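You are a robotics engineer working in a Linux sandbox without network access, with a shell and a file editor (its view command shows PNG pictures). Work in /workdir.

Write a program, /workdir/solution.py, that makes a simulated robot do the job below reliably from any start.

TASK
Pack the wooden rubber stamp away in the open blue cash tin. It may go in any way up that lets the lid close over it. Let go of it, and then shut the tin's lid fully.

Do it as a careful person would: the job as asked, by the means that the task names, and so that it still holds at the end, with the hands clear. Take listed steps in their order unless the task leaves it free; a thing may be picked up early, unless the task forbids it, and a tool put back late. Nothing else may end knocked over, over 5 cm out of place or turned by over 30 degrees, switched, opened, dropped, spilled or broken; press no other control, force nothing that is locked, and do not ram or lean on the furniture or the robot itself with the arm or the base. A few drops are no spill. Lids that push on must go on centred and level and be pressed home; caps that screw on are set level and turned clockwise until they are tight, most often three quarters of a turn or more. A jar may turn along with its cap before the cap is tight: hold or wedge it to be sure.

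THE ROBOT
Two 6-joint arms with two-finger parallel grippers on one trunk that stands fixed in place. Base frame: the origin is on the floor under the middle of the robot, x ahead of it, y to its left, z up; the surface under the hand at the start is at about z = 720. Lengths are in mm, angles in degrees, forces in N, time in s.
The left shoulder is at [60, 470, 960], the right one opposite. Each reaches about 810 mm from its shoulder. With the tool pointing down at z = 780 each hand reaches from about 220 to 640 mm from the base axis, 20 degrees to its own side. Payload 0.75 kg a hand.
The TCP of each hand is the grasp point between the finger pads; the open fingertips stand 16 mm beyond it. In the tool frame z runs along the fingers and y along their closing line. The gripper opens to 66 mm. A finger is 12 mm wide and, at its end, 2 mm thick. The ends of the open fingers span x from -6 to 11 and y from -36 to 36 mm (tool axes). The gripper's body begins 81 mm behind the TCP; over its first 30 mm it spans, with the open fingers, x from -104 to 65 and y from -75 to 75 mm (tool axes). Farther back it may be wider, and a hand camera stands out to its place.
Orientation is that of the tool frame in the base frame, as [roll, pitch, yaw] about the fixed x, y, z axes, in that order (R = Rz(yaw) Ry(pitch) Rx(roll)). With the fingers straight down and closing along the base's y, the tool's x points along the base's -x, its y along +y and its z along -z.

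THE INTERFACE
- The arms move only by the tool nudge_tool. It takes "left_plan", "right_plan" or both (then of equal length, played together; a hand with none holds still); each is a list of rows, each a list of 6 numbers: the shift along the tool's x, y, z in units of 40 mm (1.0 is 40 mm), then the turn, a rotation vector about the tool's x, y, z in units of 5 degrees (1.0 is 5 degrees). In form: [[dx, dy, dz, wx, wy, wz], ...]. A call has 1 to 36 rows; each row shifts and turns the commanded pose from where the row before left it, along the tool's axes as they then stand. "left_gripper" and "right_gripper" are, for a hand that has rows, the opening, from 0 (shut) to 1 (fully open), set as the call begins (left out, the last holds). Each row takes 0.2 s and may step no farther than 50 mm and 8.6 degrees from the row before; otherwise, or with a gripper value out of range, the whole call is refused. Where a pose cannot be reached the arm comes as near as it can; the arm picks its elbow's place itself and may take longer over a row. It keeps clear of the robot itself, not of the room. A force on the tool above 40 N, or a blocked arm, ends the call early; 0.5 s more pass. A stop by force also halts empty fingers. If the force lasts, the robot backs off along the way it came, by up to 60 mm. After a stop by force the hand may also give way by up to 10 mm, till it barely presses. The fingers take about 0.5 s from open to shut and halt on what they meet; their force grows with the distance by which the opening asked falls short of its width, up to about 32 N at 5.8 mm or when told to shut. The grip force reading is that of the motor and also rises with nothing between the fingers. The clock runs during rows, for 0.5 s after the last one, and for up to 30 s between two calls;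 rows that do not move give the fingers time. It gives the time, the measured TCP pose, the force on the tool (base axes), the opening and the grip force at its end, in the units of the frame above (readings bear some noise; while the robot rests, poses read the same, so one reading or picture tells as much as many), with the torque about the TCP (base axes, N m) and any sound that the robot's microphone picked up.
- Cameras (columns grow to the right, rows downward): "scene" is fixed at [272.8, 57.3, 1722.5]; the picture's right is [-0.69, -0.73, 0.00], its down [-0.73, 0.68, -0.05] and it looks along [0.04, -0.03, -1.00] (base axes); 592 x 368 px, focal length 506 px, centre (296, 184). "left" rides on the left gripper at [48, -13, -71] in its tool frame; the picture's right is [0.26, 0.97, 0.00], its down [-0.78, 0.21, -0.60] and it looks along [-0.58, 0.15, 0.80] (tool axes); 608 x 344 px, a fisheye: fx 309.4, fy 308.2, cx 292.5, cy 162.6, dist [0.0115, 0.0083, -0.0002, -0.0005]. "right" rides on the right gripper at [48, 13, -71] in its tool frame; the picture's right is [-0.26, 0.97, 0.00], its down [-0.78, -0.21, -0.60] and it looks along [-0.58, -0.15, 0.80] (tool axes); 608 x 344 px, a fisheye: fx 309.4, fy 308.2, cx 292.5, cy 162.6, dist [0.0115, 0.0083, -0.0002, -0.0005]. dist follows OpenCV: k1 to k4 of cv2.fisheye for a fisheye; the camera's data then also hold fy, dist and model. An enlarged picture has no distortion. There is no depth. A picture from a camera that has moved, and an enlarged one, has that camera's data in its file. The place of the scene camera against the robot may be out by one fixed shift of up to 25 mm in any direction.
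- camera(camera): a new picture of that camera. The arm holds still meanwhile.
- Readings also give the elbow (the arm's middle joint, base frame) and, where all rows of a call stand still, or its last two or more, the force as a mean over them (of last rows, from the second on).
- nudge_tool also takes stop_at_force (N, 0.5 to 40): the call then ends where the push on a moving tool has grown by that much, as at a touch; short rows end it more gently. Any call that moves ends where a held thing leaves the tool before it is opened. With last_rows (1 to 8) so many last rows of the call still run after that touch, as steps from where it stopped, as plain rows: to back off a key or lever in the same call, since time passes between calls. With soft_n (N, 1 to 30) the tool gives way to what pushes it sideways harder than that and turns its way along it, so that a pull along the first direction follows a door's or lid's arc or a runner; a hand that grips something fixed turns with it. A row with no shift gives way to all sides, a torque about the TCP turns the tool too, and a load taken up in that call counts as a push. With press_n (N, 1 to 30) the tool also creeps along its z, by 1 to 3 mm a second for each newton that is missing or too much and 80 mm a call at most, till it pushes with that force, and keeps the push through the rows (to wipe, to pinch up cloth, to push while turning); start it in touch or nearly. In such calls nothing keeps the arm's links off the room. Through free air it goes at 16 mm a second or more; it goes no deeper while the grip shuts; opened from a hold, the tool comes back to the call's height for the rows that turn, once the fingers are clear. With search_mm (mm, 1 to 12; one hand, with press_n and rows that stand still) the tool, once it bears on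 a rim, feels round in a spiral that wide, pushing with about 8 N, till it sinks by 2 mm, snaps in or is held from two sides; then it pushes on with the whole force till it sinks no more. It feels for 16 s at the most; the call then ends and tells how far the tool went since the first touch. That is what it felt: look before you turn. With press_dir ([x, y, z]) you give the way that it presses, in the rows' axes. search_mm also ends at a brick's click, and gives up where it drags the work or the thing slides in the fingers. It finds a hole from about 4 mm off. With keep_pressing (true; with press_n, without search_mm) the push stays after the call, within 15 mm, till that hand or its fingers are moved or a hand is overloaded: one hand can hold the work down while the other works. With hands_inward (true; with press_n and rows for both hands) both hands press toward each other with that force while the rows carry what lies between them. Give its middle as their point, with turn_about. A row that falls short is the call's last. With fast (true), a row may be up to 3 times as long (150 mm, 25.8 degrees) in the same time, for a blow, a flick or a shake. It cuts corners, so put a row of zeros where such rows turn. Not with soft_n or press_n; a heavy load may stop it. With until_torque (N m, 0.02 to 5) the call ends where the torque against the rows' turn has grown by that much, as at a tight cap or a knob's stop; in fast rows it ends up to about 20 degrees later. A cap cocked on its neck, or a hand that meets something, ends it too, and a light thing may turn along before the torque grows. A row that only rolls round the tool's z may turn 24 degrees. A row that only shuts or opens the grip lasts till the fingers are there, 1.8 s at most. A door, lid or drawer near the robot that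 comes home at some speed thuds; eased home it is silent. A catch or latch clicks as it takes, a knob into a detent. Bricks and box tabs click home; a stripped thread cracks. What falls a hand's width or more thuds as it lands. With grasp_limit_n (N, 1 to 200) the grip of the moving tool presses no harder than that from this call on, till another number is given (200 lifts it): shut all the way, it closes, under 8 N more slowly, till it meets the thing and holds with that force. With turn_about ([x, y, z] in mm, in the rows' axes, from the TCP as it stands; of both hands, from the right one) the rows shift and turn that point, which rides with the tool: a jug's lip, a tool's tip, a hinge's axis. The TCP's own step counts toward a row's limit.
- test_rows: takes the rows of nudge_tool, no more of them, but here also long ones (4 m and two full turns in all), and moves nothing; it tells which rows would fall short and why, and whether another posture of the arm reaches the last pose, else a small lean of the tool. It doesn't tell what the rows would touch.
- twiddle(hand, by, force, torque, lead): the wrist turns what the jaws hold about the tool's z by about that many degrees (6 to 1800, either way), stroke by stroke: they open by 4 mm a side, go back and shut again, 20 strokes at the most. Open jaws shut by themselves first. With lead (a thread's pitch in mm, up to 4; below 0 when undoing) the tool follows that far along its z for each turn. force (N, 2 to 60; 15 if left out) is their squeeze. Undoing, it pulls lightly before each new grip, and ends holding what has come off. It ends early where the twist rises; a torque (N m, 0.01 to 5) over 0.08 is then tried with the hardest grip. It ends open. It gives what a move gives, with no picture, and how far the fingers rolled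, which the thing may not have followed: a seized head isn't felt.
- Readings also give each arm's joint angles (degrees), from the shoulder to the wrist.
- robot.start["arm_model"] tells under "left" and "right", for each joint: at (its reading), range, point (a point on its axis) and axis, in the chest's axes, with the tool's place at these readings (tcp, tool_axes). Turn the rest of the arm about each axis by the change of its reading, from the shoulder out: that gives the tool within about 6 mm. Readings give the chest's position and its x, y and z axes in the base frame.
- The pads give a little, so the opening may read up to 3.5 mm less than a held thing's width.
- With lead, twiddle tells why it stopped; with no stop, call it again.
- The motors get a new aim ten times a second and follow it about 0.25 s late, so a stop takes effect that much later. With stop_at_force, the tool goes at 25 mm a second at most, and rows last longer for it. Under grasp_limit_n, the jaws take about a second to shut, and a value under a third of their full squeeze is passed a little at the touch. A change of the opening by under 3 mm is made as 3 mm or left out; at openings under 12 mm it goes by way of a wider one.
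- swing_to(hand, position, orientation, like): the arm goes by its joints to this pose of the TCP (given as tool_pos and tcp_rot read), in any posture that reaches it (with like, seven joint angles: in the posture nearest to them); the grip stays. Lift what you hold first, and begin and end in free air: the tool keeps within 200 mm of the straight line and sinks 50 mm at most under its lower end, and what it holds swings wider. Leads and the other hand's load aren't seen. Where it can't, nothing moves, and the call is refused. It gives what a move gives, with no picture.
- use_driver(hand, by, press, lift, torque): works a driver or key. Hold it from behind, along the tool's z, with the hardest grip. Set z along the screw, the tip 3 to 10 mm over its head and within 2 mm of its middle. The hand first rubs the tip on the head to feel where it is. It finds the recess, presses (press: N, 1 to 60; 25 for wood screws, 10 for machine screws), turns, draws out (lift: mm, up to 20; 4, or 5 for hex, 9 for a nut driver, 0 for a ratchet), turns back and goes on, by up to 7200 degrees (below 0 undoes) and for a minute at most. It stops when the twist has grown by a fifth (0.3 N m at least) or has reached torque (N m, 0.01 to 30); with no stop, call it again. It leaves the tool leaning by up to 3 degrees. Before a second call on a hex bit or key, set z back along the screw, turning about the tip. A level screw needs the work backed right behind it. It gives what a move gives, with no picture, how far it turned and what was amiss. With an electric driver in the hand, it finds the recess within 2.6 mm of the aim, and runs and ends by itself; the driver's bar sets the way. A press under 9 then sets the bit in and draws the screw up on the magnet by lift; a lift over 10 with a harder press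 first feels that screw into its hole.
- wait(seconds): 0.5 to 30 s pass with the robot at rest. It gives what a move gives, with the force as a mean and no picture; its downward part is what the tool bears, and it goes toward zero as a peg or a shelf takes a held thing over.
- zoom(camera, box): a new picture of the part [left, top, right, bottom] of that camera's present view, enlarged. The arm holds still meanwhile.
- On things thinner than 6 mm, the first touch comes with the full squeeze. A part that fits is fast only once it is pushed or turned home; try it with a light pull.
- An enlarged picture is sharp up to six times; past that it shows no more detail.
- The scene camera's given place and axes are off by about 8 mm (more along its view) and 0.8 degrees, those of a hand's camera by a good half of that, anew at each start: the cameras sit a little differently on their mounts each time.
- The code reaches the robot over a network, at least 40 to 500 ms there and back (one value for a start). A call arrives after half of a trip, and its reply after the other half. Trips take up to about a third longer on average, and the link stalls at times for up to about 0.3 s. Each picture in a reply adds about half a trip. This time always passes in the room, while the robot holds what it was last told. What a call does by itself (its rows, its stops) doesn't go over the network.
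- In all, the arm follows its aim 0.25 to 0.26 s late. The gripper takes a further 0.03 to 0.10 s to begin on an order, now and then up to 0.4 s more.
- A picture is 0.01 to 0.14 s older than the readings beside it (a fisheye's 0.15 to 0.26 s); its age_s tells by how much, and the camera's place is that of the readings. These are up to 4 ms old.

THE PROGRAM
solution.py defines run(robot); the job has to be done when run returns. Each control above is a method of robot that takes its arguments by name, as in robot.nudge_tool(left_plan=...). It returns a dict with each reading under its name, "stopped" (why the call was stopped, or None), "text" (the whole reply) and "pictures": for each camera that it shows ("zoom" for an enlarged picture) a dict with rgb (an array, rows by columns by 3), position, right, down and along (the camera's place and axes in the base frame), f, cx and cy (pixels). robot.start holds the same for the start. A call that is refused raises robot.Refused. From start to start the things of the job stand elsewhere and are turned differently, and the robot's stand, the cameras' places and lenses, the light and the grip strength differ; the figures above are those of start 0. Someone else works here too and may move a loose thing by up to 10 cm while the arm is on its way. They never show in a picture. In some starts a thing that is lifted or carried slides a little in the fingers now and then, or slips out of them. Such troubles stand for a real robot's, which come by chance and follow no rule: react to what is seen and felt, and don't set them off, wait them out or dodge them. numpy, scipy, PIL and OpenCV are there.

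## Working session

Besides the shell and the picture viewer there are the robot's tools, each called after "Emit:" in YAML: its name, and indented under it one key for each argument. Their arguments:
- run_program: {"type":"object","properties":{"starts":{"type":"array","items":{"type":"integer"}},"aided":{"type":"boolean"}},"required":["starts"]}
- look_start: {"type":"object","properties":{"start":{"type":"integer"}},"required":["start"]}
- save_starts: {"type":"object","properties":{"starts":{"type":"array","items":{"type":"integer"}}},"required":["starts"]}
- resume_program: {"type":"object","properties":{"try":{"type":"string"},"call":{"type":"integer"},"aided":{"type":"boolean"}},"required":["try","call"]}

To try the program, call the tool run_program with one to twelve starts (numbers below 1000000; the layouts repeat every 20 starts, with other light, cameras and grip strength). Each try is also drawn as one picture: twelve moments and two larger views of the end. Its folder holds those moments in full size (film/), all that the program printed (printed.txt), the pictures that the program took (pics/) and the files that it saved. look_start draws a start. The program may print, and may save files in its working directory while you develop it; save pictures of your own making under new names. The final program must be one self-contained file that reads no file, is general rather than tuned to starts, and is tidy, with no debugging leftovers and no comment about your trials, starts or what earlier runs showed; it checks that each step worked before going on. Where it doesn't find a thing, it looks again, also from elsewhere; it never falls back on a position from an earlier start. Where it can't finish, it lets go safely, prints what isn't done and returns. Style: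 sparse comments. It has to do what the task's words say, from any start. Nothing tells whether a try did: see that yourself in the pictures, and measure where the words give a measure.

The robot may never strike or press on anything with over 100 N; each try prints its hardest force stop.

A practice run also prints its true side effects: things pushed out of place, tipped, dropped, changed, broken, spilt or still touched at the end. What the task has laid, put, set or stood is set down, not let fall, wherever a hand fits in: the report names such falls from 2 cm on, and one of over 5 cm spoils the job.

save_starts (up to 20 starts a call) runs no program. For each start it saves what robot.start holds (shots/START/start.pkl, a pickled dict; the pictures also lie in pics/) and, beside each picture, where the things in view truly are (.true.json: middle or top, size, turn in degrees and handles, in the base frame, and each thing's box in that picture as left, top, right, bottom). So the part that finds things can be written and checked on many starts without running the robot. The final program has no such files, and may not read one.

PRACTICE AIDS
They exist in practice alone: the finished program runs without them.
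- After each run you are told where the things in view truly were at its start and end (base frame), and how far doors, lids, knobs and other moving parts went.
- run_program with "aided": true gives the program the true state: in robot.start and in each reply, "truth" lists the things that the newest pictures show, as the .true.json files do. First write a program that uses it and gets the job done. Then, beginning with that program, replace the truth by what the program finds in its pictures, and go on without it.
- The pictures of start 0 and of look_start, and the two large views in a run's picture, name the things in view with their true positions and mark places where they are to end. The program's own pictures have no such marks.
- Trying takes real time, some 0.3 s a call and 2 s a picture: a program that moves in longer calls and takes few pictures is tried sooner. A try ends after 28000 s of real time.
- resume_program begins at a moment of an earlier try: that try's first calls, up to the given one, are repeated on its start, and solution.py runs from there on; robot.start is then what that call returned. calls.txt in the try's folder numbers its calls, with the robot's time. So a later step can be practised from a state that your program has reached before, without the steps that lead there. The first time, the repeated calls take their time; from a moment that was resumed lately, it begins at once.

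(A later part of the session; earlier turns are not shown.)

Emit:
run_program:
  starts: [4400,5503,6604,7706,8807,9908,12310,23411,34502,45619,56717,67812]

```text
start 4400: the program ran to its end; ended at 139 s after 69 calls; force stops 0; side effects: none; picture: runs/030_start4400/film.png
truly, at the start (base frame, mm): rubber stamp middle [307.0, -163.0, 759.0], turned 97.0 degrees; cash tin top [455.0, 37.0, 724.0], turned 170.0 degrees; cash tin lid middle [477.0, 165.0, 854.0], turned to 105.0 degrees (shut 0.0, open 105.0); cash tin middle [455.0, 37.0, 746.0], turned 170.0 degrees; bench scale tare button middle [514.0, 275.0, 739.0], slid to -0.0 (shut 0.0, open 2.0); dial middle [640.0, -215.0, 768.0], turned to 0.0 degrees (shut 0.0, open 355.0); ink pad middle [560.0, -340.0, 728.0], turned -90.0 degrees; kitchen timer middle [640.0, -215.0, 737.0], turned -90.0 degrees
truly, at the end (base frame, mm): rubber stamp middle [432.0, 53.0, 740.0], turned -12.0 degrees; cash tin lid middle [457.0, 32.0, 796.0], turned to -0.0 degrees (shut 0.0, open 105.0)
truly, parts that move: cash tin lid turns from 0 (shut) to 105 (open) degrees: 105 at the start, -0 to 105 on the way, -0 at the end; bench scale tare button slides from 0 (shut) to 2 (open) mm: -0 at the start, -0 to -0 on the way, -0 at the end; dial turns from 0 (shut) to 355 (open) degrees: 0 at the start, 0 to 0 on the way, 0 at the end; thermostat dial turns from 0 (shut) to 180 (open) degrees: 0 at the start, 0 to 0 on the way, 0 at the end
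Done: the stamp lies in the tin and the lid is shut.

start 5503: the program ran to its end; ended at 145 s after 76 calls; force stops 0; side effects: none; picture: runs/030_start5503/film.png
truly, at the start (base frame, mm): rubber stamp middle [474.0, -155.0, 759.0], turned 172.0 degrees; cash tin top [426.0, 38.0, 724.0], turned -122.0 degrees; cash tin lid middle [315.0, 107.0, 854.0], turned to 105.0 degrees (shut 0.0, open 105.0); cash tin middle [426.0, 38.0, 746.0], turned -122.0 degrees; bench scale tare button middle [464.0, 325.0, 739.0], slid to -0.0 (shut 0.0, open 2.0)
truly, at the end (base frame, mm): rubber stamp middle [419.0, 35.0, 740.0], turned -15.0 degrees; cash tin top [428.0, 38.0, 724.0], turned -121.0 degrees; cash tin lid middle [431.0, 37.0, 796.0], turned to -0.0 degrees (shut 0.0, open 105.0); bench scale tare button middle [464.0, 325.0, 739.0], slid to -0.0 (shut 0.0, open 2.0)
truly, parts that move: cash tin lid turns from 0 (shut) to 105 (open) degrees: 105 at the start, -0 to 105 on the way, -0 at the end; bench scale tare button slides from 0 (shut) to 2 (open) mm: -0 at the start, -0 to -0 on the way, -0 at the end; dial turns from 0 (shut) to 355 (open) degrees: 0 at the start, 0 to 0 on the way, 0 at the end; desk fan vanes turns from 0 (shut) to 180 (open) degrees: 0 at the start, 0 to 0 on the way, 0 at the end; desk fan speed dial turns from 0 (shut) to 120 (open) degrees: 0 at the start, 0 to 0 on the way, 0 at the end; thermostat dial turns from 0 (shut) to 180 (open) degrees: 0 at the start, 0 to 0 on the way, 0 at the end
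Done: the stamp lies in the tin and the lid is shut.

start 6604: the program ran to its end; ended at 147 s after 70 calls; force stops 0; side effects: none; picture: runs/030_start6604/film.png
truly, at the start (base frame, mm): rubber stamp middle [323.0, -177.0, 759.0], turned -5.0 degrees; cash tin top [524.0, 87.0, 724.0], turned 30.0 degrees; cash tin lid middle [589.0, -26.0, 854.0], turned to 105.0 degrees (shut 0.0, open 105.0); cash tin middle [524.0, 87.0, 746.0], turned 30.0 degrees; dial middle [590.0, -165.0, 768.0], turned to 0.0 degrees (shut 0.0, open 355.0); bench scale tare button middle [464.0, 325.0, 739.0], slid to -0.0 (shut 0.0, open 2.0); ink pad middle [510.0, -290.0, 728.0], turned -90.0 degrees; kitchen timer middle [590.0, -165.0, 737.0], turned -90.0 degrees
truly, at the end (base frame, mm): rubber stamp middle [483.0, 58.0, 740.0], turned -151.0 degrees; cash tin top [525.0, 89.0, 724.0], turned 29.0 degrees; cash tin lid middle [524.0, 92.0, 796.0], turned to -0.0 degrees (shut 0.0, open 105.0); bench scale tare button middle [464.0, 325.0, 739.0], slid to -0.0 (shut 0.0, open 2.0)
truly, parts that move: cash tin lid turns from 0 (shut) to 105 (open) degrees: 105 at the start, -0 to 105 on the way, -0 at the end; dial turns from 0 (shut) to 355 (open) degrees: 0 at the start, 0 to 0 on the way, 0 at the end; bench scale tare button slides from 0 (shut) to 2 (open) mm: -0 at the start, -0 to -0 on the way, -0 at the end; thermostat dial turns from 0 (shut) to 180 (open) degrees: 0 at the start, 0 to 0 on the way, 0 at the end; plant mister trigger turns from 0 (shut) to 20 (open) degrees: -0 at the start, -0 to -0 on the way, -0 at the end; desk fan vanes turns from 0 (shut) to 180 (open) degrees: 0 at the start, 0 to 0 on the way,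 0 at the end; desk fan speed dial turns from 0 (shut) to 120 (open) degrees: 0 at the start, 0 to 0 on the way, 0 at the end
Done: the stamp lies in the tin and the lid is shut.

start 7706: the program ran to its end; ended at 138 s after 68 calls; force stops 0; side effects: none; picture: runs/030_start7706/film.png
truly, at the start (base frame, mm): rubber stamp middle [262.0, -58.0, 759.0], turned 0.0 degrees; cash tin top [409.0, 177.0, 724.0], turned 176.0 degrees; cash tin lid middle [417.0, 307.0, 854.0], turned to 105.0 degrees (shut 0.0, open 105.0); bench scale tare button middle [464.0, 375.0, 739.0], slid to -0.0 (shut 0.0, open 2.0); cash tin middle [409.0, 177.0, 746.0], turned 176.0 degrees; bench scale middle [550.0, 430.0, 729.0], turned -90.0 degrees; dial middle [590.0, -115.0, 768.0], turned to 0.0 degrees (shut 0.0, open 355.0); ink pad middle [510.0, -240.0, 728.0], turned -90.0 degrees; kitchen timer middle [590.0, -115.0, 737.0], turned -90.0 degrees; plant mister middle [660.0, 600.0, 832.0], turned -75.0 degrees
truly, at the end (base frame, mm): rubber stamp middle [360.0, 196.0, 740.0], turned -4.0 degrees; cash tin top [409.0, 177.0, 724.0], turned 176.0 degrees; cash tin lid middle [409.0, 174.0, 796.0], turned to -0.0 degrees (shut 0.0, open 105.0); bench scale tare button middle [464.0, 375.0, 739.0], slid to -0.0 (shut 0.0, open 2.0)
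truly, parts that move: cash tin lid turns from 0 (shut) to 105 (open) degrees: 105 at the start, -0 to 105 on the way, -0 at the end; bench scale tare button slides from 0 (shut) to 2 (open) mm: -0 at the start, -0 to -0 on the way, -0 at the end; dial turns from 0 (shut) to 355 (open) degrees: 0 at the start, 0 to 0 on the way, 0 at the end; thermostat dial turns from 0 (shut) to 180 (open) degrees: 0 at the start, 0 to 0 on the way, 0 at the end; plant mister trigger turns from 0 (shut) to 20 (open) degrees: -0 at the start, -0 to -0 on the way, -0 at the end
Done: the stamp lies in the tin and the lid is shut.

start 8807: the program ran to its end; ended at 273 s after 139 calls; force stops 0; side effects: none; picture: runs/030_start8807/film.png
truly, at the start (base frame, mm): rubber stamp middle [377.0, -159.0, 759.0], turned -111.0 degrees; cash tin top [421.0, 187.0, 724.0], turned -175.0 degrees; cash tin lid middle [409.0, 317.0, 854.0], turned to 105.0 degrees (shut 0.0, open 105.0); cash tin middle [421.0, 187.0, 746.0], turned -175.0 degrees; dial middle [590.0, -115.0, 768.0], turned to 0.0 degrees (shut 0.0, open 355.0); ink pad middle [510.0, -240.0, 728.0], turned -90.0 degrees; kitchen timer middle [590.0, -115.0, 737.0], turned -90.0 degrees; bench scale tare button middle [464.0, 375.0, 739.0], slid to -0.0 (shut 0.0, open 2.0)
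truly, at the end (base frame, mm): rubber stamp middle [460.0, 187.0, 740.0], turned 33.0 degrees; cash tin top [419.0, 190.0, 724.0], turned -176.0 degrees; cash tin lid middle [419.0, 187.0, 796.0], turned to -0.0 degrees (shut 0.0, open 105.0); bench scale tare button middle [464.0, 375.0, 739.0], slid to -0.0 (shut 0.0, open 2.0); index card middle [475.0, -395.0, 721.0], turned -83.0 degrees
truly, parts that move: cash tin lid turns from 0 (shut) to 105 (open) degrees: 105 at the start, -0 to 105 on the way, -0 at the end; dial turns from 0 (shut) to 355 (open) degrees: 0 at the start, 0 to 0 on the way, 0 at the end; bench scale tare button slides from 0 (shut) to 2 (open) mm: -0 at the start, -0 to -0 on the way, -0 at the end; thermostat dial turns from 0 (shut) to 180 (open) degrees: 0 at the start, 0 to 0 on the way, 0 at the end; desk fan speed dial turns from 0 (shut) to 120 (open) degrees: 0 at the start, 0 to 0 on the way, 0 at the end; desk fan vanes turns from 0 (shut) to 180 (open) degrees: 0 at the start, 0 to 0 on the way, 0 at the end
Setback: left arm: stopped in row 7 (left hand): the held thing left the tool; the commanded pose is now the measured one
Done: the stamp lies in the tin and the lid is shut.

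start 9908: the program ran to its end; ended at 173 s after 73 calls; force stops 0; side effects: none; picture: runs/030_start9908/film.png
truly, at the start (base frame, mm): rubber stamp middle [306.0, -205.0, 759.0], turned -119.0 degrees; cash tin top [539.0, -53.0, 724.0], turned -5.0 degrees; cash tin lid middle [527.0, -183.0, 854.0], turned to 105.0 degrees (shut 0.0, open 105.0); cash tin middle [539.0, -53.0, 746.0], turned -5.0 degrees; ink pad middle [510.0, -340.0, 728.0], turned -90.0 degrees; dial middle [590.0, -215.0, 768.0], turned to 0.0 degrees (shut 0.0, open 355.0); bench scale tare button middle [464.0, 275.0, 739.0], slid to -0.0 (shut 0.0, open 2.0); kitchen timer middle [590.0, -215.0, 737.0], turned -90.0 degrees
truly, at the end (base frame, mm): rubber stamp middle [512.0, -50.0, 740.0], turned 85.0 degrees; cash tin top [540.0, -52.0, 724.0], turned -6.0 degrees; cash tin lid middle [541.0, -49.0, 796.0], turned to -0.0 degrees (shut 0.0, open 105.0)
truly, parts that move: cash tin lid turns from 0 (shut) to 105 (open) degrees: 105 at the start, -0 to 105 on the way, -0 at the end; dial turns from 0 (shut) to 355 (open) degrees: 0 at the start, 0 to 0 on the way, 0 at the end; bench scale tare button slides from 0 (shut) to 2 (open) mm: -0 at the start, -0 to -0 on the way, -0 at the end; desk fan vanes turns from 0 (shut) to 180 (open) degrees: 0 at the start, 0 to 0 on the way, 0 at the end; desk fan speed dial turns from 0 (shut) to 120 (open) degrees: 0 at the start, 0 to 0 on the way, 0 at the end; thermostat dial turns from 0 (shut) to 180 (open) degrees: 0 at the start, 0 to 0 on the way, 0 at the end; printer print key slides from 0 (shut) to 4 (open) mm: -0 at the start, -0 to -0 on the way, -0 at the end; printer power key slides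 from 0 (shut) to 4 (open) mm: -0 at the start, -0 to -0 on the way, -0 at the end
Done: the stamp lies in the tin and the lid is shut.

start 12310: the program ran to its end; ended at 128 s after 71 calls; force stops 0; side effects: none; picture: runs/030_start12310/film.png
truly, at the start (base frame, mm): rubber stamp middle [363.0, -125.0, 759.0], turned 19.0 degrees; cash tin top [441.0, 181.0, 724.0], turned -130.0 degrees; cash tin lid middle [341.0, 265.0, 854.0], turned to 105.0 degrees (shut 0.0, open 105.0); bench scale tare button middle [464.0, 375.0, 739.0], slid to -0.0 (shut 0.0, open 2.0); cash tin middle [441.0, 181.0, 746.0], turned -130.0 degrees; bench scale middle [550.0, 430.0, 729.0], turned -90.0 degrees; plant mister trigger middle [652.0, 630.0, 900.0], turned to -0.0 degrees (shut 0.0, open 20.0); dial middle [590.0, -115.0, 768.0], turned to 0.0 degrees (shut 0.0, open 355.0); ink pad middle [510.0, -240.0, 728.0], turned -90.0 degrees; plant mister middle [660.0, 600.0, 832.0], turned -75.0 degrees; kitchen timer middle [590.0, -115.0, 737.0], turned -90.0 degrees; thermostat dial middle [757.0, 342.0, 743.0], turned to 0.0 degrees (shut 0.0, open 180.0)
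truly, at the end (base frame, mm): rubber stamp middle [448.0, 224.0, 740.0], turned -25.0 degrees; cash tin top [442.0, 181.0, 724.0], turned -130.0 degrees; cash tin lid middle [444.0, 180.0, 796.0], turned to -0.0 degrees (shut 0.0, open 105.0); bench scale tare button middle [464.0, 375.0, 739.0], slid to -0.0 (shut 0.0, open 2.0); index card middle [475.0, -395.0, 721.0], turned -83.0 degrees
truly, parts that move: cash tin lid turns from 0 (shut) to 105 (open) degrees: 105 at the start, -0 to 105 on the way, -0 at the end; bench scale tare button slides from 0 (shut) to 2 (open) mm: -0 at the start, -0 to -0 on the way, -0 at the end; plant mister trigger turns from 0 (shut) to 20 (open) degrees: -0 at the start, -0 to -0 on the way, -0 at the end; dial turns from 0 (shut) to 355 (open) degrees: 0 at the start, 0 to 0 on the way, 0 at the end; thermostat dial turns from 0 (shut) to 180 (open) degrees: 0 at the start, 0 to 0 on the way, 0 at the end; desk fan vanes turns from 0 (shut) to 180 (open) degrees: 0 at the start, 0 to 0 on the way, 0 at the end; desk fan speed dial turns from 0 (shut) to 120 (open) degrees: 0 at the start, 0 to 0 on the way, 0 at the end
Done: the stamp lies in the tin and the lid is shut.

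start 23411: the program ran to its end; ended at 140 s after 71 calls; force stops 0; side effects: none; picture: runs/030_start23411/film.png
truly, at the start (base frame, mm): rubber stamp middle [329.0, -156.0, 759.0], turned -73.0 degrees; cash tin top [492.0, 74.0, 724.0], turned 151.0 degrees; cash tin lid middle [555.0, 188.0, 854.0], turned to 105.0 degrees (shut 0.0, open 105.0); cash tin middle [492.0, 74.0, 746.0], turned 151.0 degrees; dial middle [640.0, -165.0, 768.0], turned to 0.0 degrees (shut 0.0, open 355.0); ink pad middle [560.0, -290.0, 728.0], turned -90.0 degrees; kitchen timer middle [640.0, -165.0, 737.0], turned -90.0 degrees
truly, at the end (base frame, mm): rubber stamp middle [473.0, 96.0, 740.0], turned 151.0 degrees; cash tin top [492.0, 74.0, 724.0], turned 151.0 degrees; cash tin lid middle [491.0, 71.0, 796.0], turned to -0.0 degrees (shut 0.0, open 105.0)
truly, parts that move: cash tin lid turns from 0 (shut) to 105 (open) degrees: 105 at the start, -0 to 105 on the way, -0 at the end; dial turns from 0 (shut) to 355 (open) degrees: 0 at the start, 0 to 0 on the way, 0 at the end; desk fan vanes turns from 0 (shut) to 180 (open) degrees: 0 at the start, 0 to 0 on the way, 0 at the end; bench scale tare button slides from 0 (shut) to 2 (open) mm: -0 at the start, -0 to -0 on the way, -0 at the end; thermostat dial turns from 0 (shut) to 180 (open) degrees: 0 at the start, 0 to 0 on the way, 0 at the end; plant mister trigger turns from 0 (shut) to 20 (open) degrees: -0 at the start, -0 to -0 on the way, -0 at the end
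Done: the stamp lies in the tin and the lid is shut.

start 34502: the program ran to its end; ended at 190 s after 78 calls; force stops 0; side effects: none; picture: runs/030_start34502/film.png
truly, at the start (base frame, mm): rubber stamp middle [487.0, -122.0, 759.0], turned 21.0 degrees; cash tin top [457.0, 58.0, 724.0], turned 1.0 degrees; cash tin lid middle [459.0, -72.0, 854.0], turned to 105.0 degrees (shut 0.0, open 105.0); cash tin middle [457.0, 58.0, 746.0], turned 1.0 degrees; dial middle [590.0, -165.0, 768.0], turned to 0.0 degrees (shut 0.0, open 355.0); bench scale tare button middle [464.0, 325.0, 739.0], slid to -0.0 (shut 0.0, open 2.0); ink pad middle [510.0, -290.0, 728.0], turned -90.0 degrees; kitchen timer middle [590.0, -165.0, 737.0], turned -90.0 degrees
truly, at the end (base frame, mm): cash tin lid middle [457.0, 63.0, 796.0], turned to -0.0 degrees (shut 0.0, open 105.0); bench scale tare button middle [464.0, 325.0, 739.0], slid to -0.0 (shut 0.0, open 2.0)
truly, parts that move: cash tin lid turns from 0 (shut) to 105 (open) degrees: 105 at the start, -0 to 105 on the way, -0 at the end; dial turns from 0 (shut) to 355 (open) degrees: 0 at the start, 0 to 0 on the way, 0 at the end; bench scale tare button slides from 0 (shut) to 2 (open) mm: -0 at the start, -0 to -0 on the way, -0 at the end; desk fan vanes turns from 0 (shut) to 180 (open) degrees: 0 at the start, 0 to 0 on the way, 0 at the end; thermostat dial turns from 0 (shut) to 180 (open) degrees: 0 at the start, 0 to 0 on the way, 0 at the end; desk fan speed dial turns from 0 (shut) to 120 (open) degrees: 0 at the start, 0 to 0 on the way, 0 at the end; printer power key slides from 0 (shut) to 4 (open) mm: -0 at the start, -0 to -0 on the way, -0 at the end
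Done: the stamp lies in the tin and the lid is shut.

start 45619: the program ran to its end; ended at 175 s after 78 calls; force stops 0; side effects: none; picture: runs/030_start45619/film.png
truly, at the start (base frame, mm): rubber stamp middle [449.0, -133.0, 759.0], turned -41.0 degrees; cash tin top [524.0, 150.0, 724.0], turned 91.0 degrees; cash tin lid middle [654.0, 151.0, 854.0], turned to 105.0 degrees (shut 0.0, open 105.0); ink pad middle [510.0, -240.0, 728.0], turned -90.0 degrees; dial middle [590.0, -115.0, 768.0], turned to 0.0 degrees (shut 0.0, open 355.0); kitchen timer middle [590.0, -115.0, 737.0], turned -90.0 degrees; cash tin middle [524.0, 150.0, 746.0], turned 91.0 degrees
truly, at the end (base frame, mm): rubber stamp middle [540.0, 107.0, 740.0], turned -94.0 degrees; cash tin top [524.0, 150.0, 724.0], turned 90.0 degrees; cash tin lid middle [521.0, 150.0, 796.0], turned to -0.0 degrees (shut 0.0, open 105.0); bench scale tare button middle [464.0, 375.0, 739.0], slid to -0.0 (shut 0.0, open 2.0)
truly, parts that move: cash tin lid turns from 0 (shut) to 105 (open) degrees: 105 at the start, -0 to 105 on the way, -0 at the end; dial turns from 0 (shut) to 355 (open) degrees: 0 at the start, 0 to 0 on the way, 0 at the end; bench scale tare button slides from 0 (shut) to 2 (open) mm: -0 at the start, -0 to -0 on the way, -0 at the end; desk fan vanes turns from 0 (shut) to 180 (open) degrees: 0 at the start, 0 to 0 on the way, 0 at the end; desk fan speed dial turns from 0 (shut) to 120 (open) degrees: 0 at the start, 0 to 0 on the way, 0 at the end; thermostat dial turns from 0 (shut) to 180 (open) degrees: 0 at the start, 0 to 0 on the way, 0 at the end; printer power key slides from 0 (shut) to 4 (open) mm: -0 at the start,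 -0 to -0 on the way, -0 at the end; printer print key slides from 0 (shut) to 4 (open) mm: -0 at the start, -0 to -0 on the way, -0 at the end
Done: the stamp lies in the tin and the lid is shut.

start 56717: the program ran to its end; ended at 198 s after 105 calls; force stops 0; side effects: none; picture: runs/030_start56717/film.png
truly, at the start (base frame, mm): rubber stamp middle [543.0, -41.0, 759.0], turned 17.0 degrees; cash tin top [483.0, 150.0, 724.0], turned 73.0 degrees; cash tin lid middle [608.0, 112.0, 854.0], turned to 105.0 degrees (shut 0.0, open 105.0); dial middle [590.0, -115.0, 768.0], turned to 0.0 degrees (shut 0.0, open 355.0); ink pad middle [510.0, -240.0, 728.0], turned -90.0 degrees
truly, at the end (base frame, mm): cash tin top [484.0, 152.0, 724.0], turned 73.0 degrees; cash tin lid middle [481.0, 153.0, 796.0], turned to -0.0 degrees (shut 0.0, open 105.0); bench scale tare button middle [464.0, 375.0, 739.0], slid to -0.0 (shut 0.0, open 2.0)
truly, parts that move: cash tin lid turns from 0 (shut) to 105 (open) degrees: 105 at the start, -0 to 105 on the way, -0 at the end; dial turns from 0 (shut) to 355 (open) degrees: 0 at the start, 0 to 0 on the way, 0 at the end; bench scale tare button slides from 0 (shut) to 2 (open) mm: -0 at the start, -0 to -0 on the way, -0 at the end; desk fan vanes turns from 0 (shut) to 180 (open) degrees: 0 at the start, 0 to 0 on the way, 0 at the end; thermostat dial turns from 0 (shut) to 180 (open) degrees: 0 at the start, 0 to 0 on the way, 0 at the end; desk fan speed dial turns from 0 (shut) to 120 (open) degrees: 0 at the start, 0 to 0 on the way, 0 at the end; printer print key slides from 0 (shut) to 4 (open) mm: -0 at the start, -0 to -0 on the way, -0 at the end; printer power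 key slides from 0 (shut) to 4 (open) mm: -0 at the start, -0 to -0 on the way, -0 at the end
Done: the stamp lies in the tin and the lid is shut.

start 67812: the program ran to its end; ended at 127 s after 72 calls; force stops 0; side effects: none; picture: runs/030_start67812/film.png
truly, at the start (base frame, mm): rubber stamp middle [317.0, -214.0, 759.0], turned 62.0 degrees; cash tin top [549.0, -69.0, 724.0], turned 45.0 degrees; cash tin lid middle [641.0, -161.0, 854.0], turned to 105.0 degrees (shut 0.0, open 105.0); bench scale tare button middle [464.0, 125.0, 739.0], slid to -0.0 (shut 0.0, open 2.0); bench scale middle [550.0, 180.0, 729.0], turned -90.0 degrees; dial middle [590.0, -365.0, 768.0], turned to 0.0 degrees (shut 0.0, open 355.0); cash tin middle [549.0, -69.0, 746.0], turned 45.0 degrees; kitchen timer middle [590.0, -365.0, 737.0], turned -90.0 degrees; ink pad middle [510.0, -490.0, 728.0], turned -90.0 degrees; plant mister trigger middle [652.0, 380.0, 900.0], turned to -0.0 degrees (shut 0.0, open 20.0)
truly, at the end (base frame, mm): rubber stamp middle [579.0, -44.0, 740.0], turned 128.0 degrees; cash tin lid middle [547.0, -66.0, 796.0], turned to -0.0 degrees (shut 0.0, open 105.0)
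truly, parts that move: cash tin lid turns from 0 (shut) to 105 (open) degrees: 105 at the start, -0 to 105 on the way, -0 at the end; bench scale tare button slides from 0 (shut) to 2 (open) mm: -0 at the start, -0 to -0 on the way, -0 at the end; dial turns from 0 (shut) to 355 (open) degrees: 0 at the start, 0 to 0 on the way, 0 at the end; plant mister trigger turns from 0 (shut) to 20 (open) degrees: -0 at the start, -0 to -0 on the way, -0 at the end; desk fan vanes turns from 0 (shut) to 180 (open) degrees: 0 at the start, 0 to 0 on the way, 0 at the end; thermostat dial turns from 0 (shut) to 180 (open) degrees: 0 at the start, 0 to 0 on the way, 0 at the end; desk fan speed dial turns from 0 (shut) to 120 (open) degrees: 0 at the start, 0 to 0 on the way, 0 at the end; propagator vent slides from 0 (shut) to 45 (open) mm: 0 at the start, 0 to 0 on the way, 0 at the end
Done: the stamp lies in the tin and the lid is shut.
```

View /workdir/runs/030_start8807/film.png

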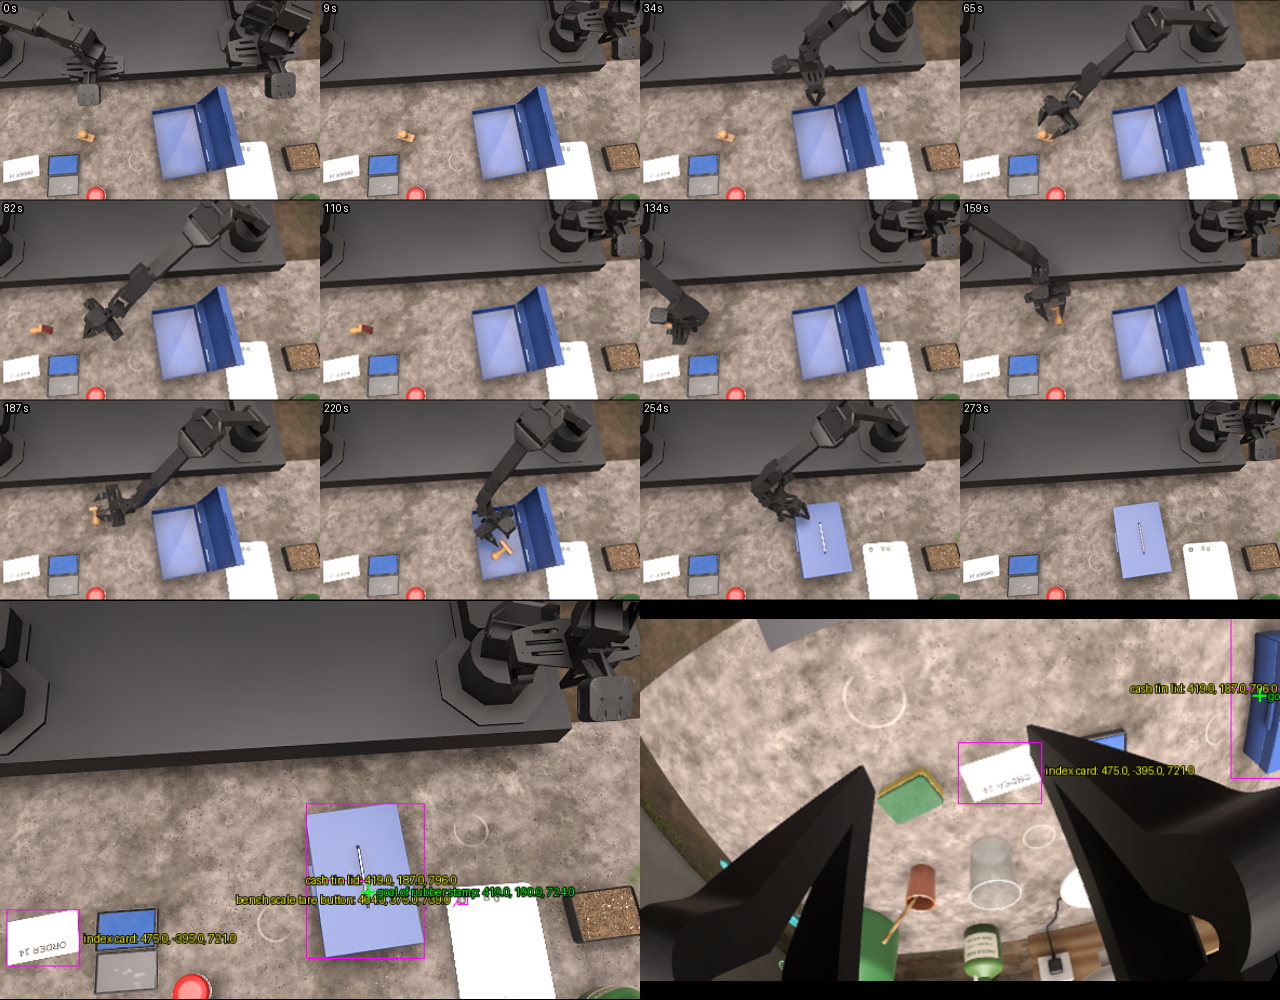

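```bash
cd /workdir && python3 - <<'E'
import cv2,numpy as np
cv2.imwrite('dev/v.png',np.vstack([cv2.imread(f'runs/030_start{s}/film.png')[200:600] for s in (34502,56717)]))
E
sed -n 55,110p runs/030_start8807/calls.txt | cut -c1-140 | paste -sd'|' | cut -c1-2200; ls runs/030_start8807/pics | grep png | paste -sd' '
```

```text
55 126.8 s nudge_tool|56 127.8 s nudge_tool|57 128.9 s nudge_tool|58 130.9 s nudge_tool|59 133.4 s nudge_tool|60 133.6 s zoom|61 133.8 s zoom|62 139.1 s nudge_tool|63 139.2 s zoom|64 139.8 s zoom|65 141.6 s nudge_tool|66 143.2 s nudge_tool|67 144.9 s nudge_tool|68 147.1 s nudge_tool|69 148.8 s nudge_tool|70 149.8 s nudge_tool|71 150.0 s zoom|72 152.5 s nudge_tool|73 153.6 s nudge_tool|74 154.6 s nudge_tool|75 156.3 s nudge_tool|76 159.1 s nudge_tool|77 159.3 s zoom|78 165.1 s nudge_tool|79 166.1 s swing_to|80 166.2 s zoom|81 166.5 s camera|82 166.8 s zoom|83 171.6 s nudge_tool|84 177.6 s nudge_tool|85 177.7 s zoom|86 178.0 s zoom|87 180.5 s nudge_tool|88 182.3 s nudge_tool|89 184.0 s nudge_tool|90 184.1 s zoom|91 187.2 s nudge_tool|92 188.9 s nudge_tool|93 190.0 s nudge_tool|94 191.1 s nudge_tool|95 192.1 s nudge_tool|96 193.2 s nudge_tool|97 194.8 s nudge_tool|98 197.3 s nudge_tool|99 197.5 s zoom|100 197.8 s zoom|101 204.3 s nudge_tool|102 204.4 s zoom|103 206.3 s nudge_tool|104 207.9 s nudge_tool|105 209.1 s nudge_tool|106 211.1 s nudge_tool|107 212.8 s nudge_tool|108 214.4 s nudge_tool|109 214.6 s zoom|110 216.8 s nudge_tool
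000_left.png 000_right.png 000_scene.png 004_scene.png 005_zoom.png 006_scene.png 009_zoom.png 010_zoom.png 012_zoom.png 013_zoom.png 017_zoom.png 018_zoom.png 021_zoom.png 022_zoom.png 024_zoom.png 025_scene.png 026_zoom.png 029_zoom.png 030_zoom.png 035_zoom.png 043_zoom.png 045_zoom.png 048_zoom.png 053_zoom.png 054_scene.png 055_zoom.png 061_zoom.png 062_zoom.png 066_zoom.png 073_zoom.png 075_zoom.png 077_zoom.png 078_zoom.png 087_zoom.png 094_zoom.png 097_zoom.png 098_scene.png 099_zoom.png 103_zoom.png 104_zoom.png 108_zoom.png 119_zoom.png 120_zoom.png 122_zoom.png 130_zoom.png 136_zoom.png 138_zoom.png 139_scene.png 140_zoom.png 143_zoom.png 144_zoom.png 150_zoom.png 157_zoom.png 159_zoom.png 160_zoom.png 163_zoom.png 164_scene.png
```

View /workdir/dev/v.png

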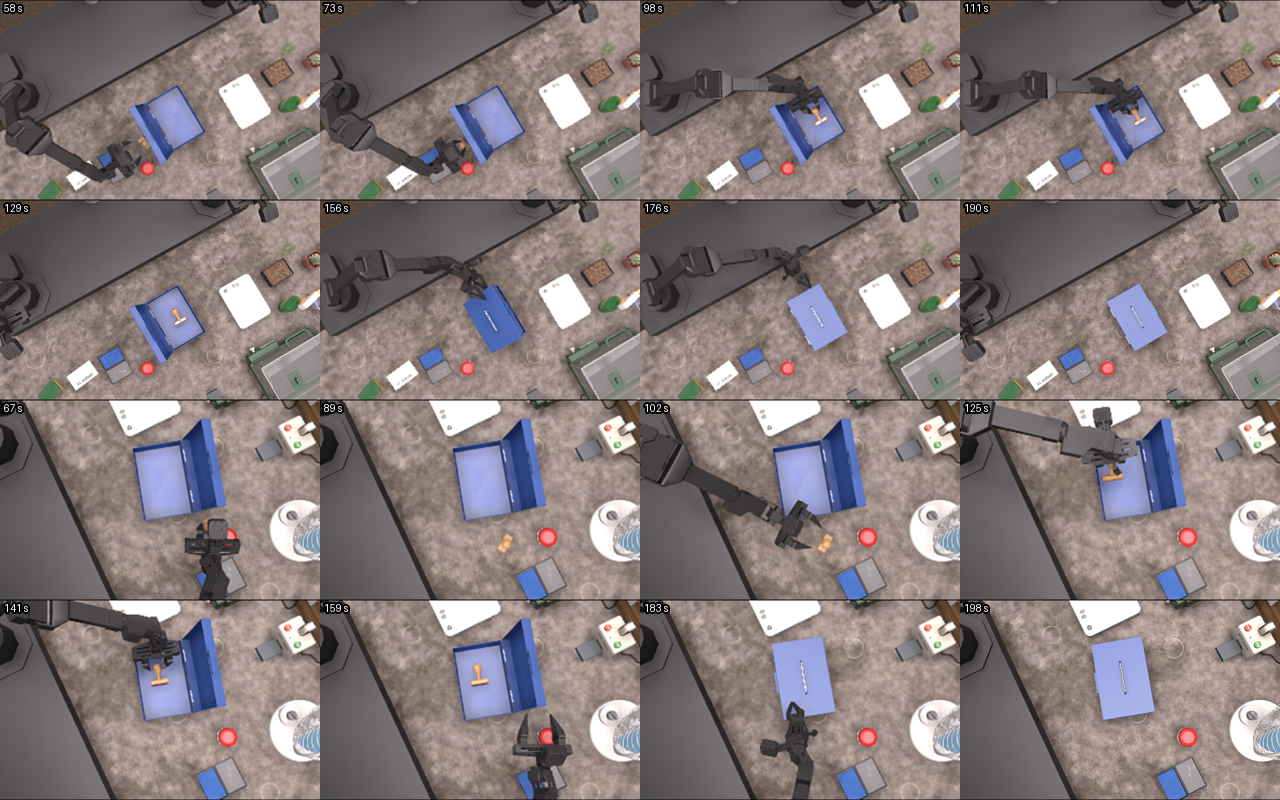

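Emit:
run_program:
  starts: [78901,89005,91209,123413,234514,345615,456716,567818]

```text
start 78901: the program ran to its end; ended at 120 s after 65 calls; force stops 0; side effects: none; picture: runs/031_start78901/film.png
truly, at the start (base frame, mm): rubber stamp middle [381.0, -136.0, 759.0], turned 6.0 degrees; cash tin top [428.0, 64.0, 724.0], turned 142.0 degrees; cash tin lid middle [507.0, 167.0, 854.0], turned to 105.0 degrees (shut 0.0, open 105.0); cash tin middle [428.0, 64.0, 746.0], turned 142.0 degrees; bench scale middle [550.0, 330.0, 729.0], turned -90.0 degrees
truly, at the end (base frame, mm): rubber stamp middle [466.0, 41.0, 740.0], turned 142.0 degrees; cash tin top [428.0, 64.0, 724.0], turned 142.0 degrees; cash tin lid middle [426.0, 62.0, 796.0], turned to -0.0 degrees (shut 0.0, open 105.0)
truly, parts that move: cash tin lid turns from 0 (shut) to 105 (open) degrees: 105 at the start, -0 to 105 on the way, -0 at the end; dial turns from 0 (shut) to 355 (open) degrees: 0 at the start, 0 to 0 on the way, 0 at the end; bench scale tare button slides from 0 (shut) to 2 (open) mm: -0 at the start, -0 to -0 on the way, -0 at the end; desk fan speed dial turns from 0 (shut) to 120 (open) degrees: 0 at the start, 0 to 0 on the way, 0 at the end; thermostat dial turns from 0 (shut) to 180 (open) degrees: 0 at the start, 0 to 0 on the way, 0 at the end
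Done: the stamp lies in the tin and the lid is shut.

start 89005: the program ran to its end; ended at 194 s after 109 calls; force stops 0; side effects: none; picture: runs/031_start89005/film.png
truly, at the start (base frame, mm): rubber stamp middle [513.0, -163.0, 759.0], turned 104.0 degrees; cash tin top [588.0, 151.0, 724.0], turned -177.0 degrees; cash tin lid middle [582.0, 281.0, 854.0], turned to 105.0 degrees (shut 0.0, open 105.0); sponge middle [520.0, -600.0, 736.0]; bench scale tare button middle [514.0, 325.0, 739.0], slid to -0.0 (shut 0.0, open 2.0); cash tin middle [588.0, 151.0, 746.0], turned -177.0 degrees; index card middle [525.0, -445.0, 721.0], turned -83.0 degrees; stirring stick middle [730.0, -673.0, 804.0], turned -90.0 degrees; bench scale middle [600.0, 380.0, 729.0], turned -90.0 degrees
truly, at the end (base frame, mm): rubber stamp middle [558.0, 160.0, 740.0], turned -73.0 degrees; cash tin top [590.0, 150.0, 724.0], turned -177.0 degrees; cash tin lid middle [590.0, 147.0, 796.0], turned to -0.0 degrees (shut 0.0, open 105.0)
truly, parts that move: cash tin lid turns from 0 (shut) to 105 (open) degrees: 105 at the start, -0 to 105 on the way, -0 at the end; bench scale tare button slides from 0 (shut) to 2 (open) mm: -0 at the start, -0 to -0 on the way, -0 at the end; dial turns from 0 (shut) to 355 (open) degrees: 0 at the start, 0 to 0 on the way, 0 at the end; desk fan vanes turns from 0 (shut) to 180 (open) degrees: 0 at the start, 0 to 0 on the way, 0 at the end; desk fan speed dial turns from 0 (shut) to 120 (open) degrees: 0 at the start, 0 to 0 on the way, 0 at the end; thermostat dial turns from 0 (shut) to 180 (open) degrees: 0 at the start, 0 to 0 on the way, 0 at the end; plant mister trigger turns from 0 (shut)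 to 20 (open) degrees: -0 at the start, -0 to -0 on the way, -0 at the end
Done: the stamp lies in the tin and the lid is shut.

start 91209: the program ran to its end; ended at 188 s after 96 calls; force stops 0; side effects: none; picture: runs/031_start91209/film.png
truly, at the start (base frame, mm): rubber stamp middle [519.0, -157.0, 759.0], turned -67.0 degrees; cash tin top [551.0, 89.0, 724.0], turned 150.0 degrees; cash tin lid middle [615.0, 202.0, 854.0], turned to 105.0 degrees (shut 0.0, open 105.0); ink pad middle [560.0, -290.0, 728.0], turned -90.0 degrees; dial middle [640.0, -165.0, 768.0], turned to 0.0 degrees (shut 0.0, open 355.0); bench scale tare button middle [514.0, 325.0, 739.0], slid to -0.0 (shut 0.0, open 2.0); cash tin middle [551.0, 89.0, 746.0], turned 150.0 degrees; kitchen timer middle [640.0, -165.0, 737.0], turned -90.0 degrees
truly, at the end (base frame, mm): cash tin top [552.0, 88.0, 724.0], turned 151.0 degrees; cash tin lid middle [551.0, 86.0, 796.0], turned to -0.0 degrees (shut 0.0, open 105.0)
truly, parts that move: cash tin lid turns from 0 (shut) to 105 (open) degrees: 105 at the start, -0 to 105 on the way, -0 at the end; dial turns from 0 (shut) to 355 (open) degrees: 0 at the start, 0 to 0 on the way, 0 at the end; bench scale tare button slides from 0 (shut) to 2 (open) mm: -0 at the start, -0 to -0 on the way, -0 at the end; desk fan vanes turns from 0 (shut) to 180 (open) degrees: 0 at the start, 0 to 0 on the way, 0 at the end; desk fan speed dial turns from 0 (shut) to 120 (open) degrees: 0 at the start, 0 to 0 on the way, 0 at the end; thermostat dial turns from 0 (shut) to 180 (open) degrees: 0 at the start, 0 to 0 on the way, 0 at the end; plant mister trigger turns from 0 (shut) to 20 (open) degrees: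 -0 at the start, -0 to -0 on the way, -0 at the end; propagator vent slides from 0 (shut) to 45 (open) mm: 0 at the start, 0 to 0 on the way, 0 at the end
Done: the stamp lies in the tin and the lid is shut.

start 123413: the program ran to its end; ended at 215 s after 106 calls; force stops 0; side effects: none; picture: runs/031_start123413/film.png
truly, at the start (base frame, mm): rubber stamp middle [540.0, -163.0, 759.0], turned -177.0 degrees; cash tin top [538.0, 91.0, 724.0], turned 22.0 degrees; cash tin lid middle [587.0, -30.0, 854.0], turned to 105.0 degrees (shut 0.0, open 105.0); cash tin middle [538.0, 91.0, 746.0], turned 22.0 degrees; dial middle [640.0, -165.0, 768.0], turned to 0.0 degrees (shut 0.0, open 355.0); ink pad middle [560.0, -290.0, 728.0], turned -90.0 degrees; kitchen timer middle [640.0, -165.0, 737.0], turned -90.0 degrees
truly, at the end (base frame, mm): rubber stamp middle [517.0, 72.0, 740.0], turned 23.0 degrees; cash tin top [539.0, 93.0, 724.0], turned 22.0 degrees; cash tin lid middle [538.0, 96.0, 796.0], turned to -0.0 degrees (shut 0.0, open 105.0)
truly, parts that move: cash tin lid turns from 0 (shut) to 105 (open) degrees: 105 at the start, -0 to 105 on the way, -0 at the end; dial turns from 0 (shut) to 355 (open) degrees: 0 at the start, 0 to 0 on the way, 0 at the end; bench scale tare button slides from 0 (shut) to 2 (open) mm: -0 at the start, -0 to -0 on the way, -0 at the end; thermostat dial turns from 0 (shut) to 180 (open) degrees: 0 at the start, 0 to 0 on the way, 0 at the end; plant mister trigger turns from 0 (shut) to 20 (open) degrees: -0 at the start, -0 to -0 on the way, -0 at the end; desk fan speed dial turns from 0 (shut) to 120 (open) degrees: 0 at the start, 0 to 0 on the way, 0 at the end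; desk fan vanes turns from 0 (shut) to 180 (open) degrees: 0 at the start, 0 to 0 on the way, 0 at the end
Done: the stamp lies in the tin and the lid is shut.

start 234514: the program ran to its end; ended at 151 s after 74 calls; force stops 0; side effects: none; picture: runs/031_start234514/film.png
truly, at the start (base frame, mm): rubber stamp middle [453.0, -40.0, 759.0], turned -120.0 degrees; cash tin top [510.0, 166.0, 724.0], turned -141.0 degrees; cash tin lid middle [428.0, 267.0, 854.0], turned to 105.0 degrees (shut 0.0, open 105.0); bench scale tare button middle [464.0, 375.0, 739.0], slid to -0.0 (shut 0.0, open 2.0); bench scale middle [550.0, 430.0, 729.0], turned -90.0 degrees; plant mister trigger middle [652.0, 629.0, 900.0], turned to -0.0 degrees (shut 0.0, open 20.0); cash tin middle [510.0, 166.0, 746.0], turned -141.0 degrees; plant mister middle [660.0, 600.0, 832.0], turned -75.0 degrees; sown seed pan middle [510.0, 630.0, 740.0], turned -87.0 degrees; dial middle [590.0, -115.0, 768.0], turned to 0.0 degrees (shut 0.0, open 355.0)
truly, at the end (base frame, mm): rubber stamp middle [502.0, 155.0, 740.0], turned 134.0 degrees; cash tin top [512.0, 165.0, 724.0], turned -140.0 degrees; cash tin lid middle [514.0, 163.0, 796.0], turned to -0.0 degrees (shut 0.0, open 105.0); bench scale tare button middle [464.0, 375.0, 739.0], slid to -0.0 (shut 0.0, open 2.0)
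truly, parts that move: cash tin lid turns from 0 (shut) to 105 (open) degrees: 105 at the start, -0 to 105 on the way, -0 at the end; bench scale tare button slides from 0 (shut) to 2 (open) mm: -0 at the start, -0 to -0 on the way, -0 at the end; plant mister trigger turns from 0 (shut) to 20 (open) degrees: -0 at the start, -0 to -0 on the way, -0 at the end; dial turns from 0 (shut) to 355 (open) degrees: 0 at the start, 0 to 0 on the way, 0 at the end; desk fan vanes turns from 0 (shut) to 180 (open) degrees: 0 at the start, 0 to 0 on the way, 0 at the end; thermostat dial turns from 0 (shut) to 180 (open) degrees: 0 at the start, 0 to 0 on the way, 0 at the end; desk fan speed dial turns from 0 (shut) to 120 (open) degrees: 0 at the start, 0 to 0 on the way, 0 at the end; printer power key slides from 0 (shut) to 4 (open) mm: -0 at the start, -0 to -0 on the way, -0 at the end
Done: the stamp lies in the tin and the lid is shut.

start 345615: the program ran to its end; ended at 151 s after 72 calls; force stops 0; side effects: none; picture: runs/031_start345615/film.png
truly, at the start (base frame, mm): rubber stamp middle [380.0, -138.0, 759.0], turned 91.0 degrees; cash tin top [522.0, 33.0, 724.0], turned -178.0 degrees; cash tin lid middle [517.0, 163.0, 854.0], turned to 105.0 degrees (shut 0.0, open 105.0); cash tin middle [522.0, 33.0, 746.0], turned -178.0 degrees
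truly, at the end (base frame, mm): rubber stamp middle [496.0, 47.0, 740.0], turned -11.0 degrees; cash tin top [524.0, 31.0, 724.0], turned -177.0 degrees; cash tin lid middle [524.0, 28.0, 796.0], turned to -0.0 degrees (shut 0.0, open 105.0)
truly, parts that move: cash tin lid turns from 0 (shut) to 105 (open) degrees: 105 at the start, -0 to 105 on the way, -0 at the end; dial turns from 0 (shut) to 355 (open) degrees: 0 at the start, 0 to 0 on the way, 0 at the end; desk fan vanes turns from 0 (shut) to 180 (open) degrees: 0 at the start, 0 to 0 on the way, 0 at the end; bench scale tare button slides from 0 (shut) to 2 (open) mm: -0 at the start, -0 to -0 on the way, -0 at the end; thermostat dial turns from 0 (shut) to 180 (open) degrees: 0 at the start, 0 to 0 on the way, 0 at the end
Done: the stamp lies in the tin and the lid is shut.

start 456716: the program ran to its end; ended at 145 s after 73 calls; force stops 0; side effects: none; picture: runs/031_start456716/film.png
truly, at the start (base frame, mm): rubber stamp middle [369.0, -199.0, 759.0], turned 90.0 degrees; cash tin top [453.0, 108.0, 724.0], turned -169.0 degrees; cash tin lid middle [429.0, 236.0, 854.0], turned to 105.0 degrees (shut 0.0, open 105.0); cash tin middle [453.0, 108.0, 746.0], turned -169.0 degrees; dial middle [590.0, -115.0, 768.0], turned to 0.0 degrees (shut 0.0, open 355.0); ink pad middle [510.0, -240.0, 728.0], turned -90.0 degrees; kitchen timer middle [590.0, -115.0, 737.0], turned -90.0 degrees; bench scale tare button middle [464.0, 375.0, 739.0], slid to -0.0 (shut 0.0, open 2.0)
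truly, at the end (base frame, mm): rubber stamp middle [427.0, 100.0, 740.0], turned -4.0 degrees; cash tin top [454.0, 107.0, 724.0], turned -169.0 degrees; cash tin lid middle [454.0, 104.0, 796.0], turned to -0.0 degrees (shut 0.0, open 105.0); bench scale tare button middle [464.0, 375.0, 739.0], slid to -0.0 (shut 0.0, open 2.0)
truly, parts that move: cash tin lid turns from 0 (shut) to 105 (open) degrees: 105 at the start, -0 to 105 on the way, -0 at the end; dial turns from 0 (shut) to 355 (open) degrees: 0 at the start, 0 to 0 on the way, 0 at the end; bench scale tare button slides from 0 (shut) to 2 (open) mm: -0 at the start, -0 to -0 on the way, -0 at the end; desk fan vanes turns from 0 (shut) to 180 (open) degrees: 0 at the start, 0 to 0 on the way, 0 at the end; thermostat dial turns from 0 (shut) to 180 (open) degrees: 0 at the start, 0 to 0 on the way, 0 at the end; desk fan speed dial turns from 0 (shut) to 120 (open) degrees: 0 at the start, 0 to 0 on the way, 0 at the end
Done: the stamp lies in the tin and the lid is shut.

start 567818: the program ran to its end; ended at 201 s after 98 calls; force stops 0; side effects: none; picture: runs/031_start567818/film.png
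truly, at the start (base frame, mm): rubber stamp middle [504.0, -85.0, 759.0], turned -49.0 degrees; cash tin top [509.0, 125.0, 724.0], turned -163.0 degrees; cash tin lid middle [471.0, 249.0, 854.0], turned to 105.0 degrees (shut 0.0, open 105.0); bench scale tare button middle [514.0, 325.0, 739.0], slid to -0.0 (shut 0.0, open 2.0); cash tin middle [509.0, 125.0, 746.0], turned -163.0 degrees
truly, at the end (base frame, mm): rubber stamp middle [492.0, 134.0, 740.0], turned -43.0 degrees; cash tin lid middle [510.0, 122.0, 796.0], turned to -0.0 degrees (shut 0.0, open 105.0)
truly, parts that move: cash tin lid turns from 0 (shut) to 105 (open) degrees: 105 at the start, -0 to 105 on the way, -0 at the end; bench scale tare button slides from 0 (shut) to 2 (open) mm: -0 at the start, -0 to -0 on the way, -0 at the end; dial turns from 0 (shut) to 355 (open) degrees: 0 at the start, 0 to 0 on the way, 0 at the end; thermostat dial turns from 0 (shut) to 180 (open) degrees: 0 at the start, 0 to 0 on the way, 0 at the end; desk fan speed dial turns from 0 (shut) to 120 (open) degrees: 0 at the start, 0 to 0 on the way, 0 at the end; desk fan vanes turns from 0 (shut) to 180 (open) degrees: 0 at the start, 0 to 0 on the way, 0 at the end
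Done: the stamp lies in the tin and the lid is shut.
```

```bash
cd /workdir && python3 -c "
import cv2
cv2.imwrite('dev/v.png',cv2.imread('runs/031_start91209/film.png')[200:600])"; ls -l solution.py; head -9 solution.py; grep -n -E 'DEV|log\(|log_|dump\(|show\(|open\(|pickle|truth|print\(' solution.py
```

```text
-rw-r--r-- 1 agent agent 71288 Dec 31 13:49 solution.py
"""Lay the rubber stamp in the cash tin and shut the lid. Units: mm and degrees."""
import contextlib
import itertools

import cv2
import numpy as np
from scipy import ndimage
from scipy.spatial.transform import Rotation

275:        self.log = np.log(cv2.GaussianBlur(self.rgb.astype(np.float32), (0, 0), 0.8) + 12)
1586:                print(f"Setback: {setback}")
1590:            print("Done: the stamp lies in the tin and the lid is shut.")
1595:        print("Not done: " + " and ".join(undone) + ".")
```

View /workdir/dev/v.png

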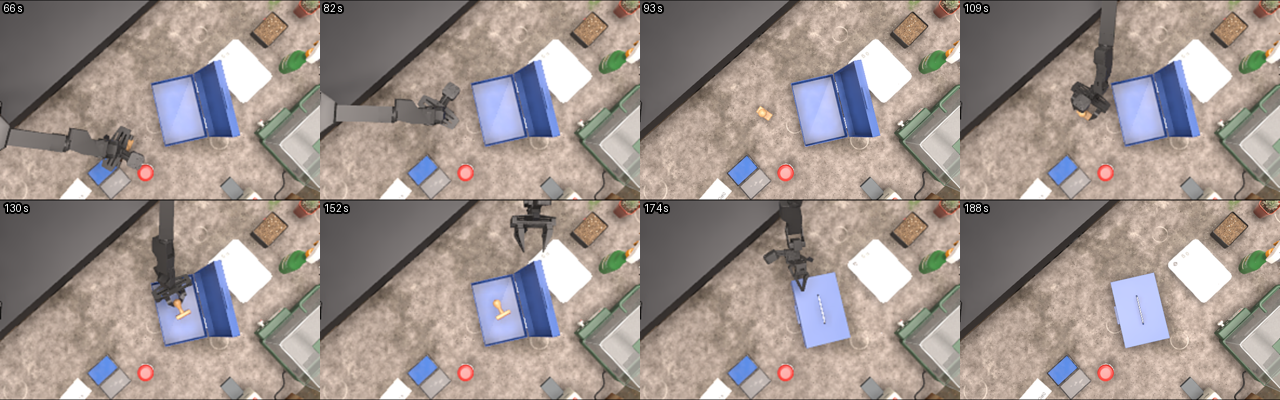

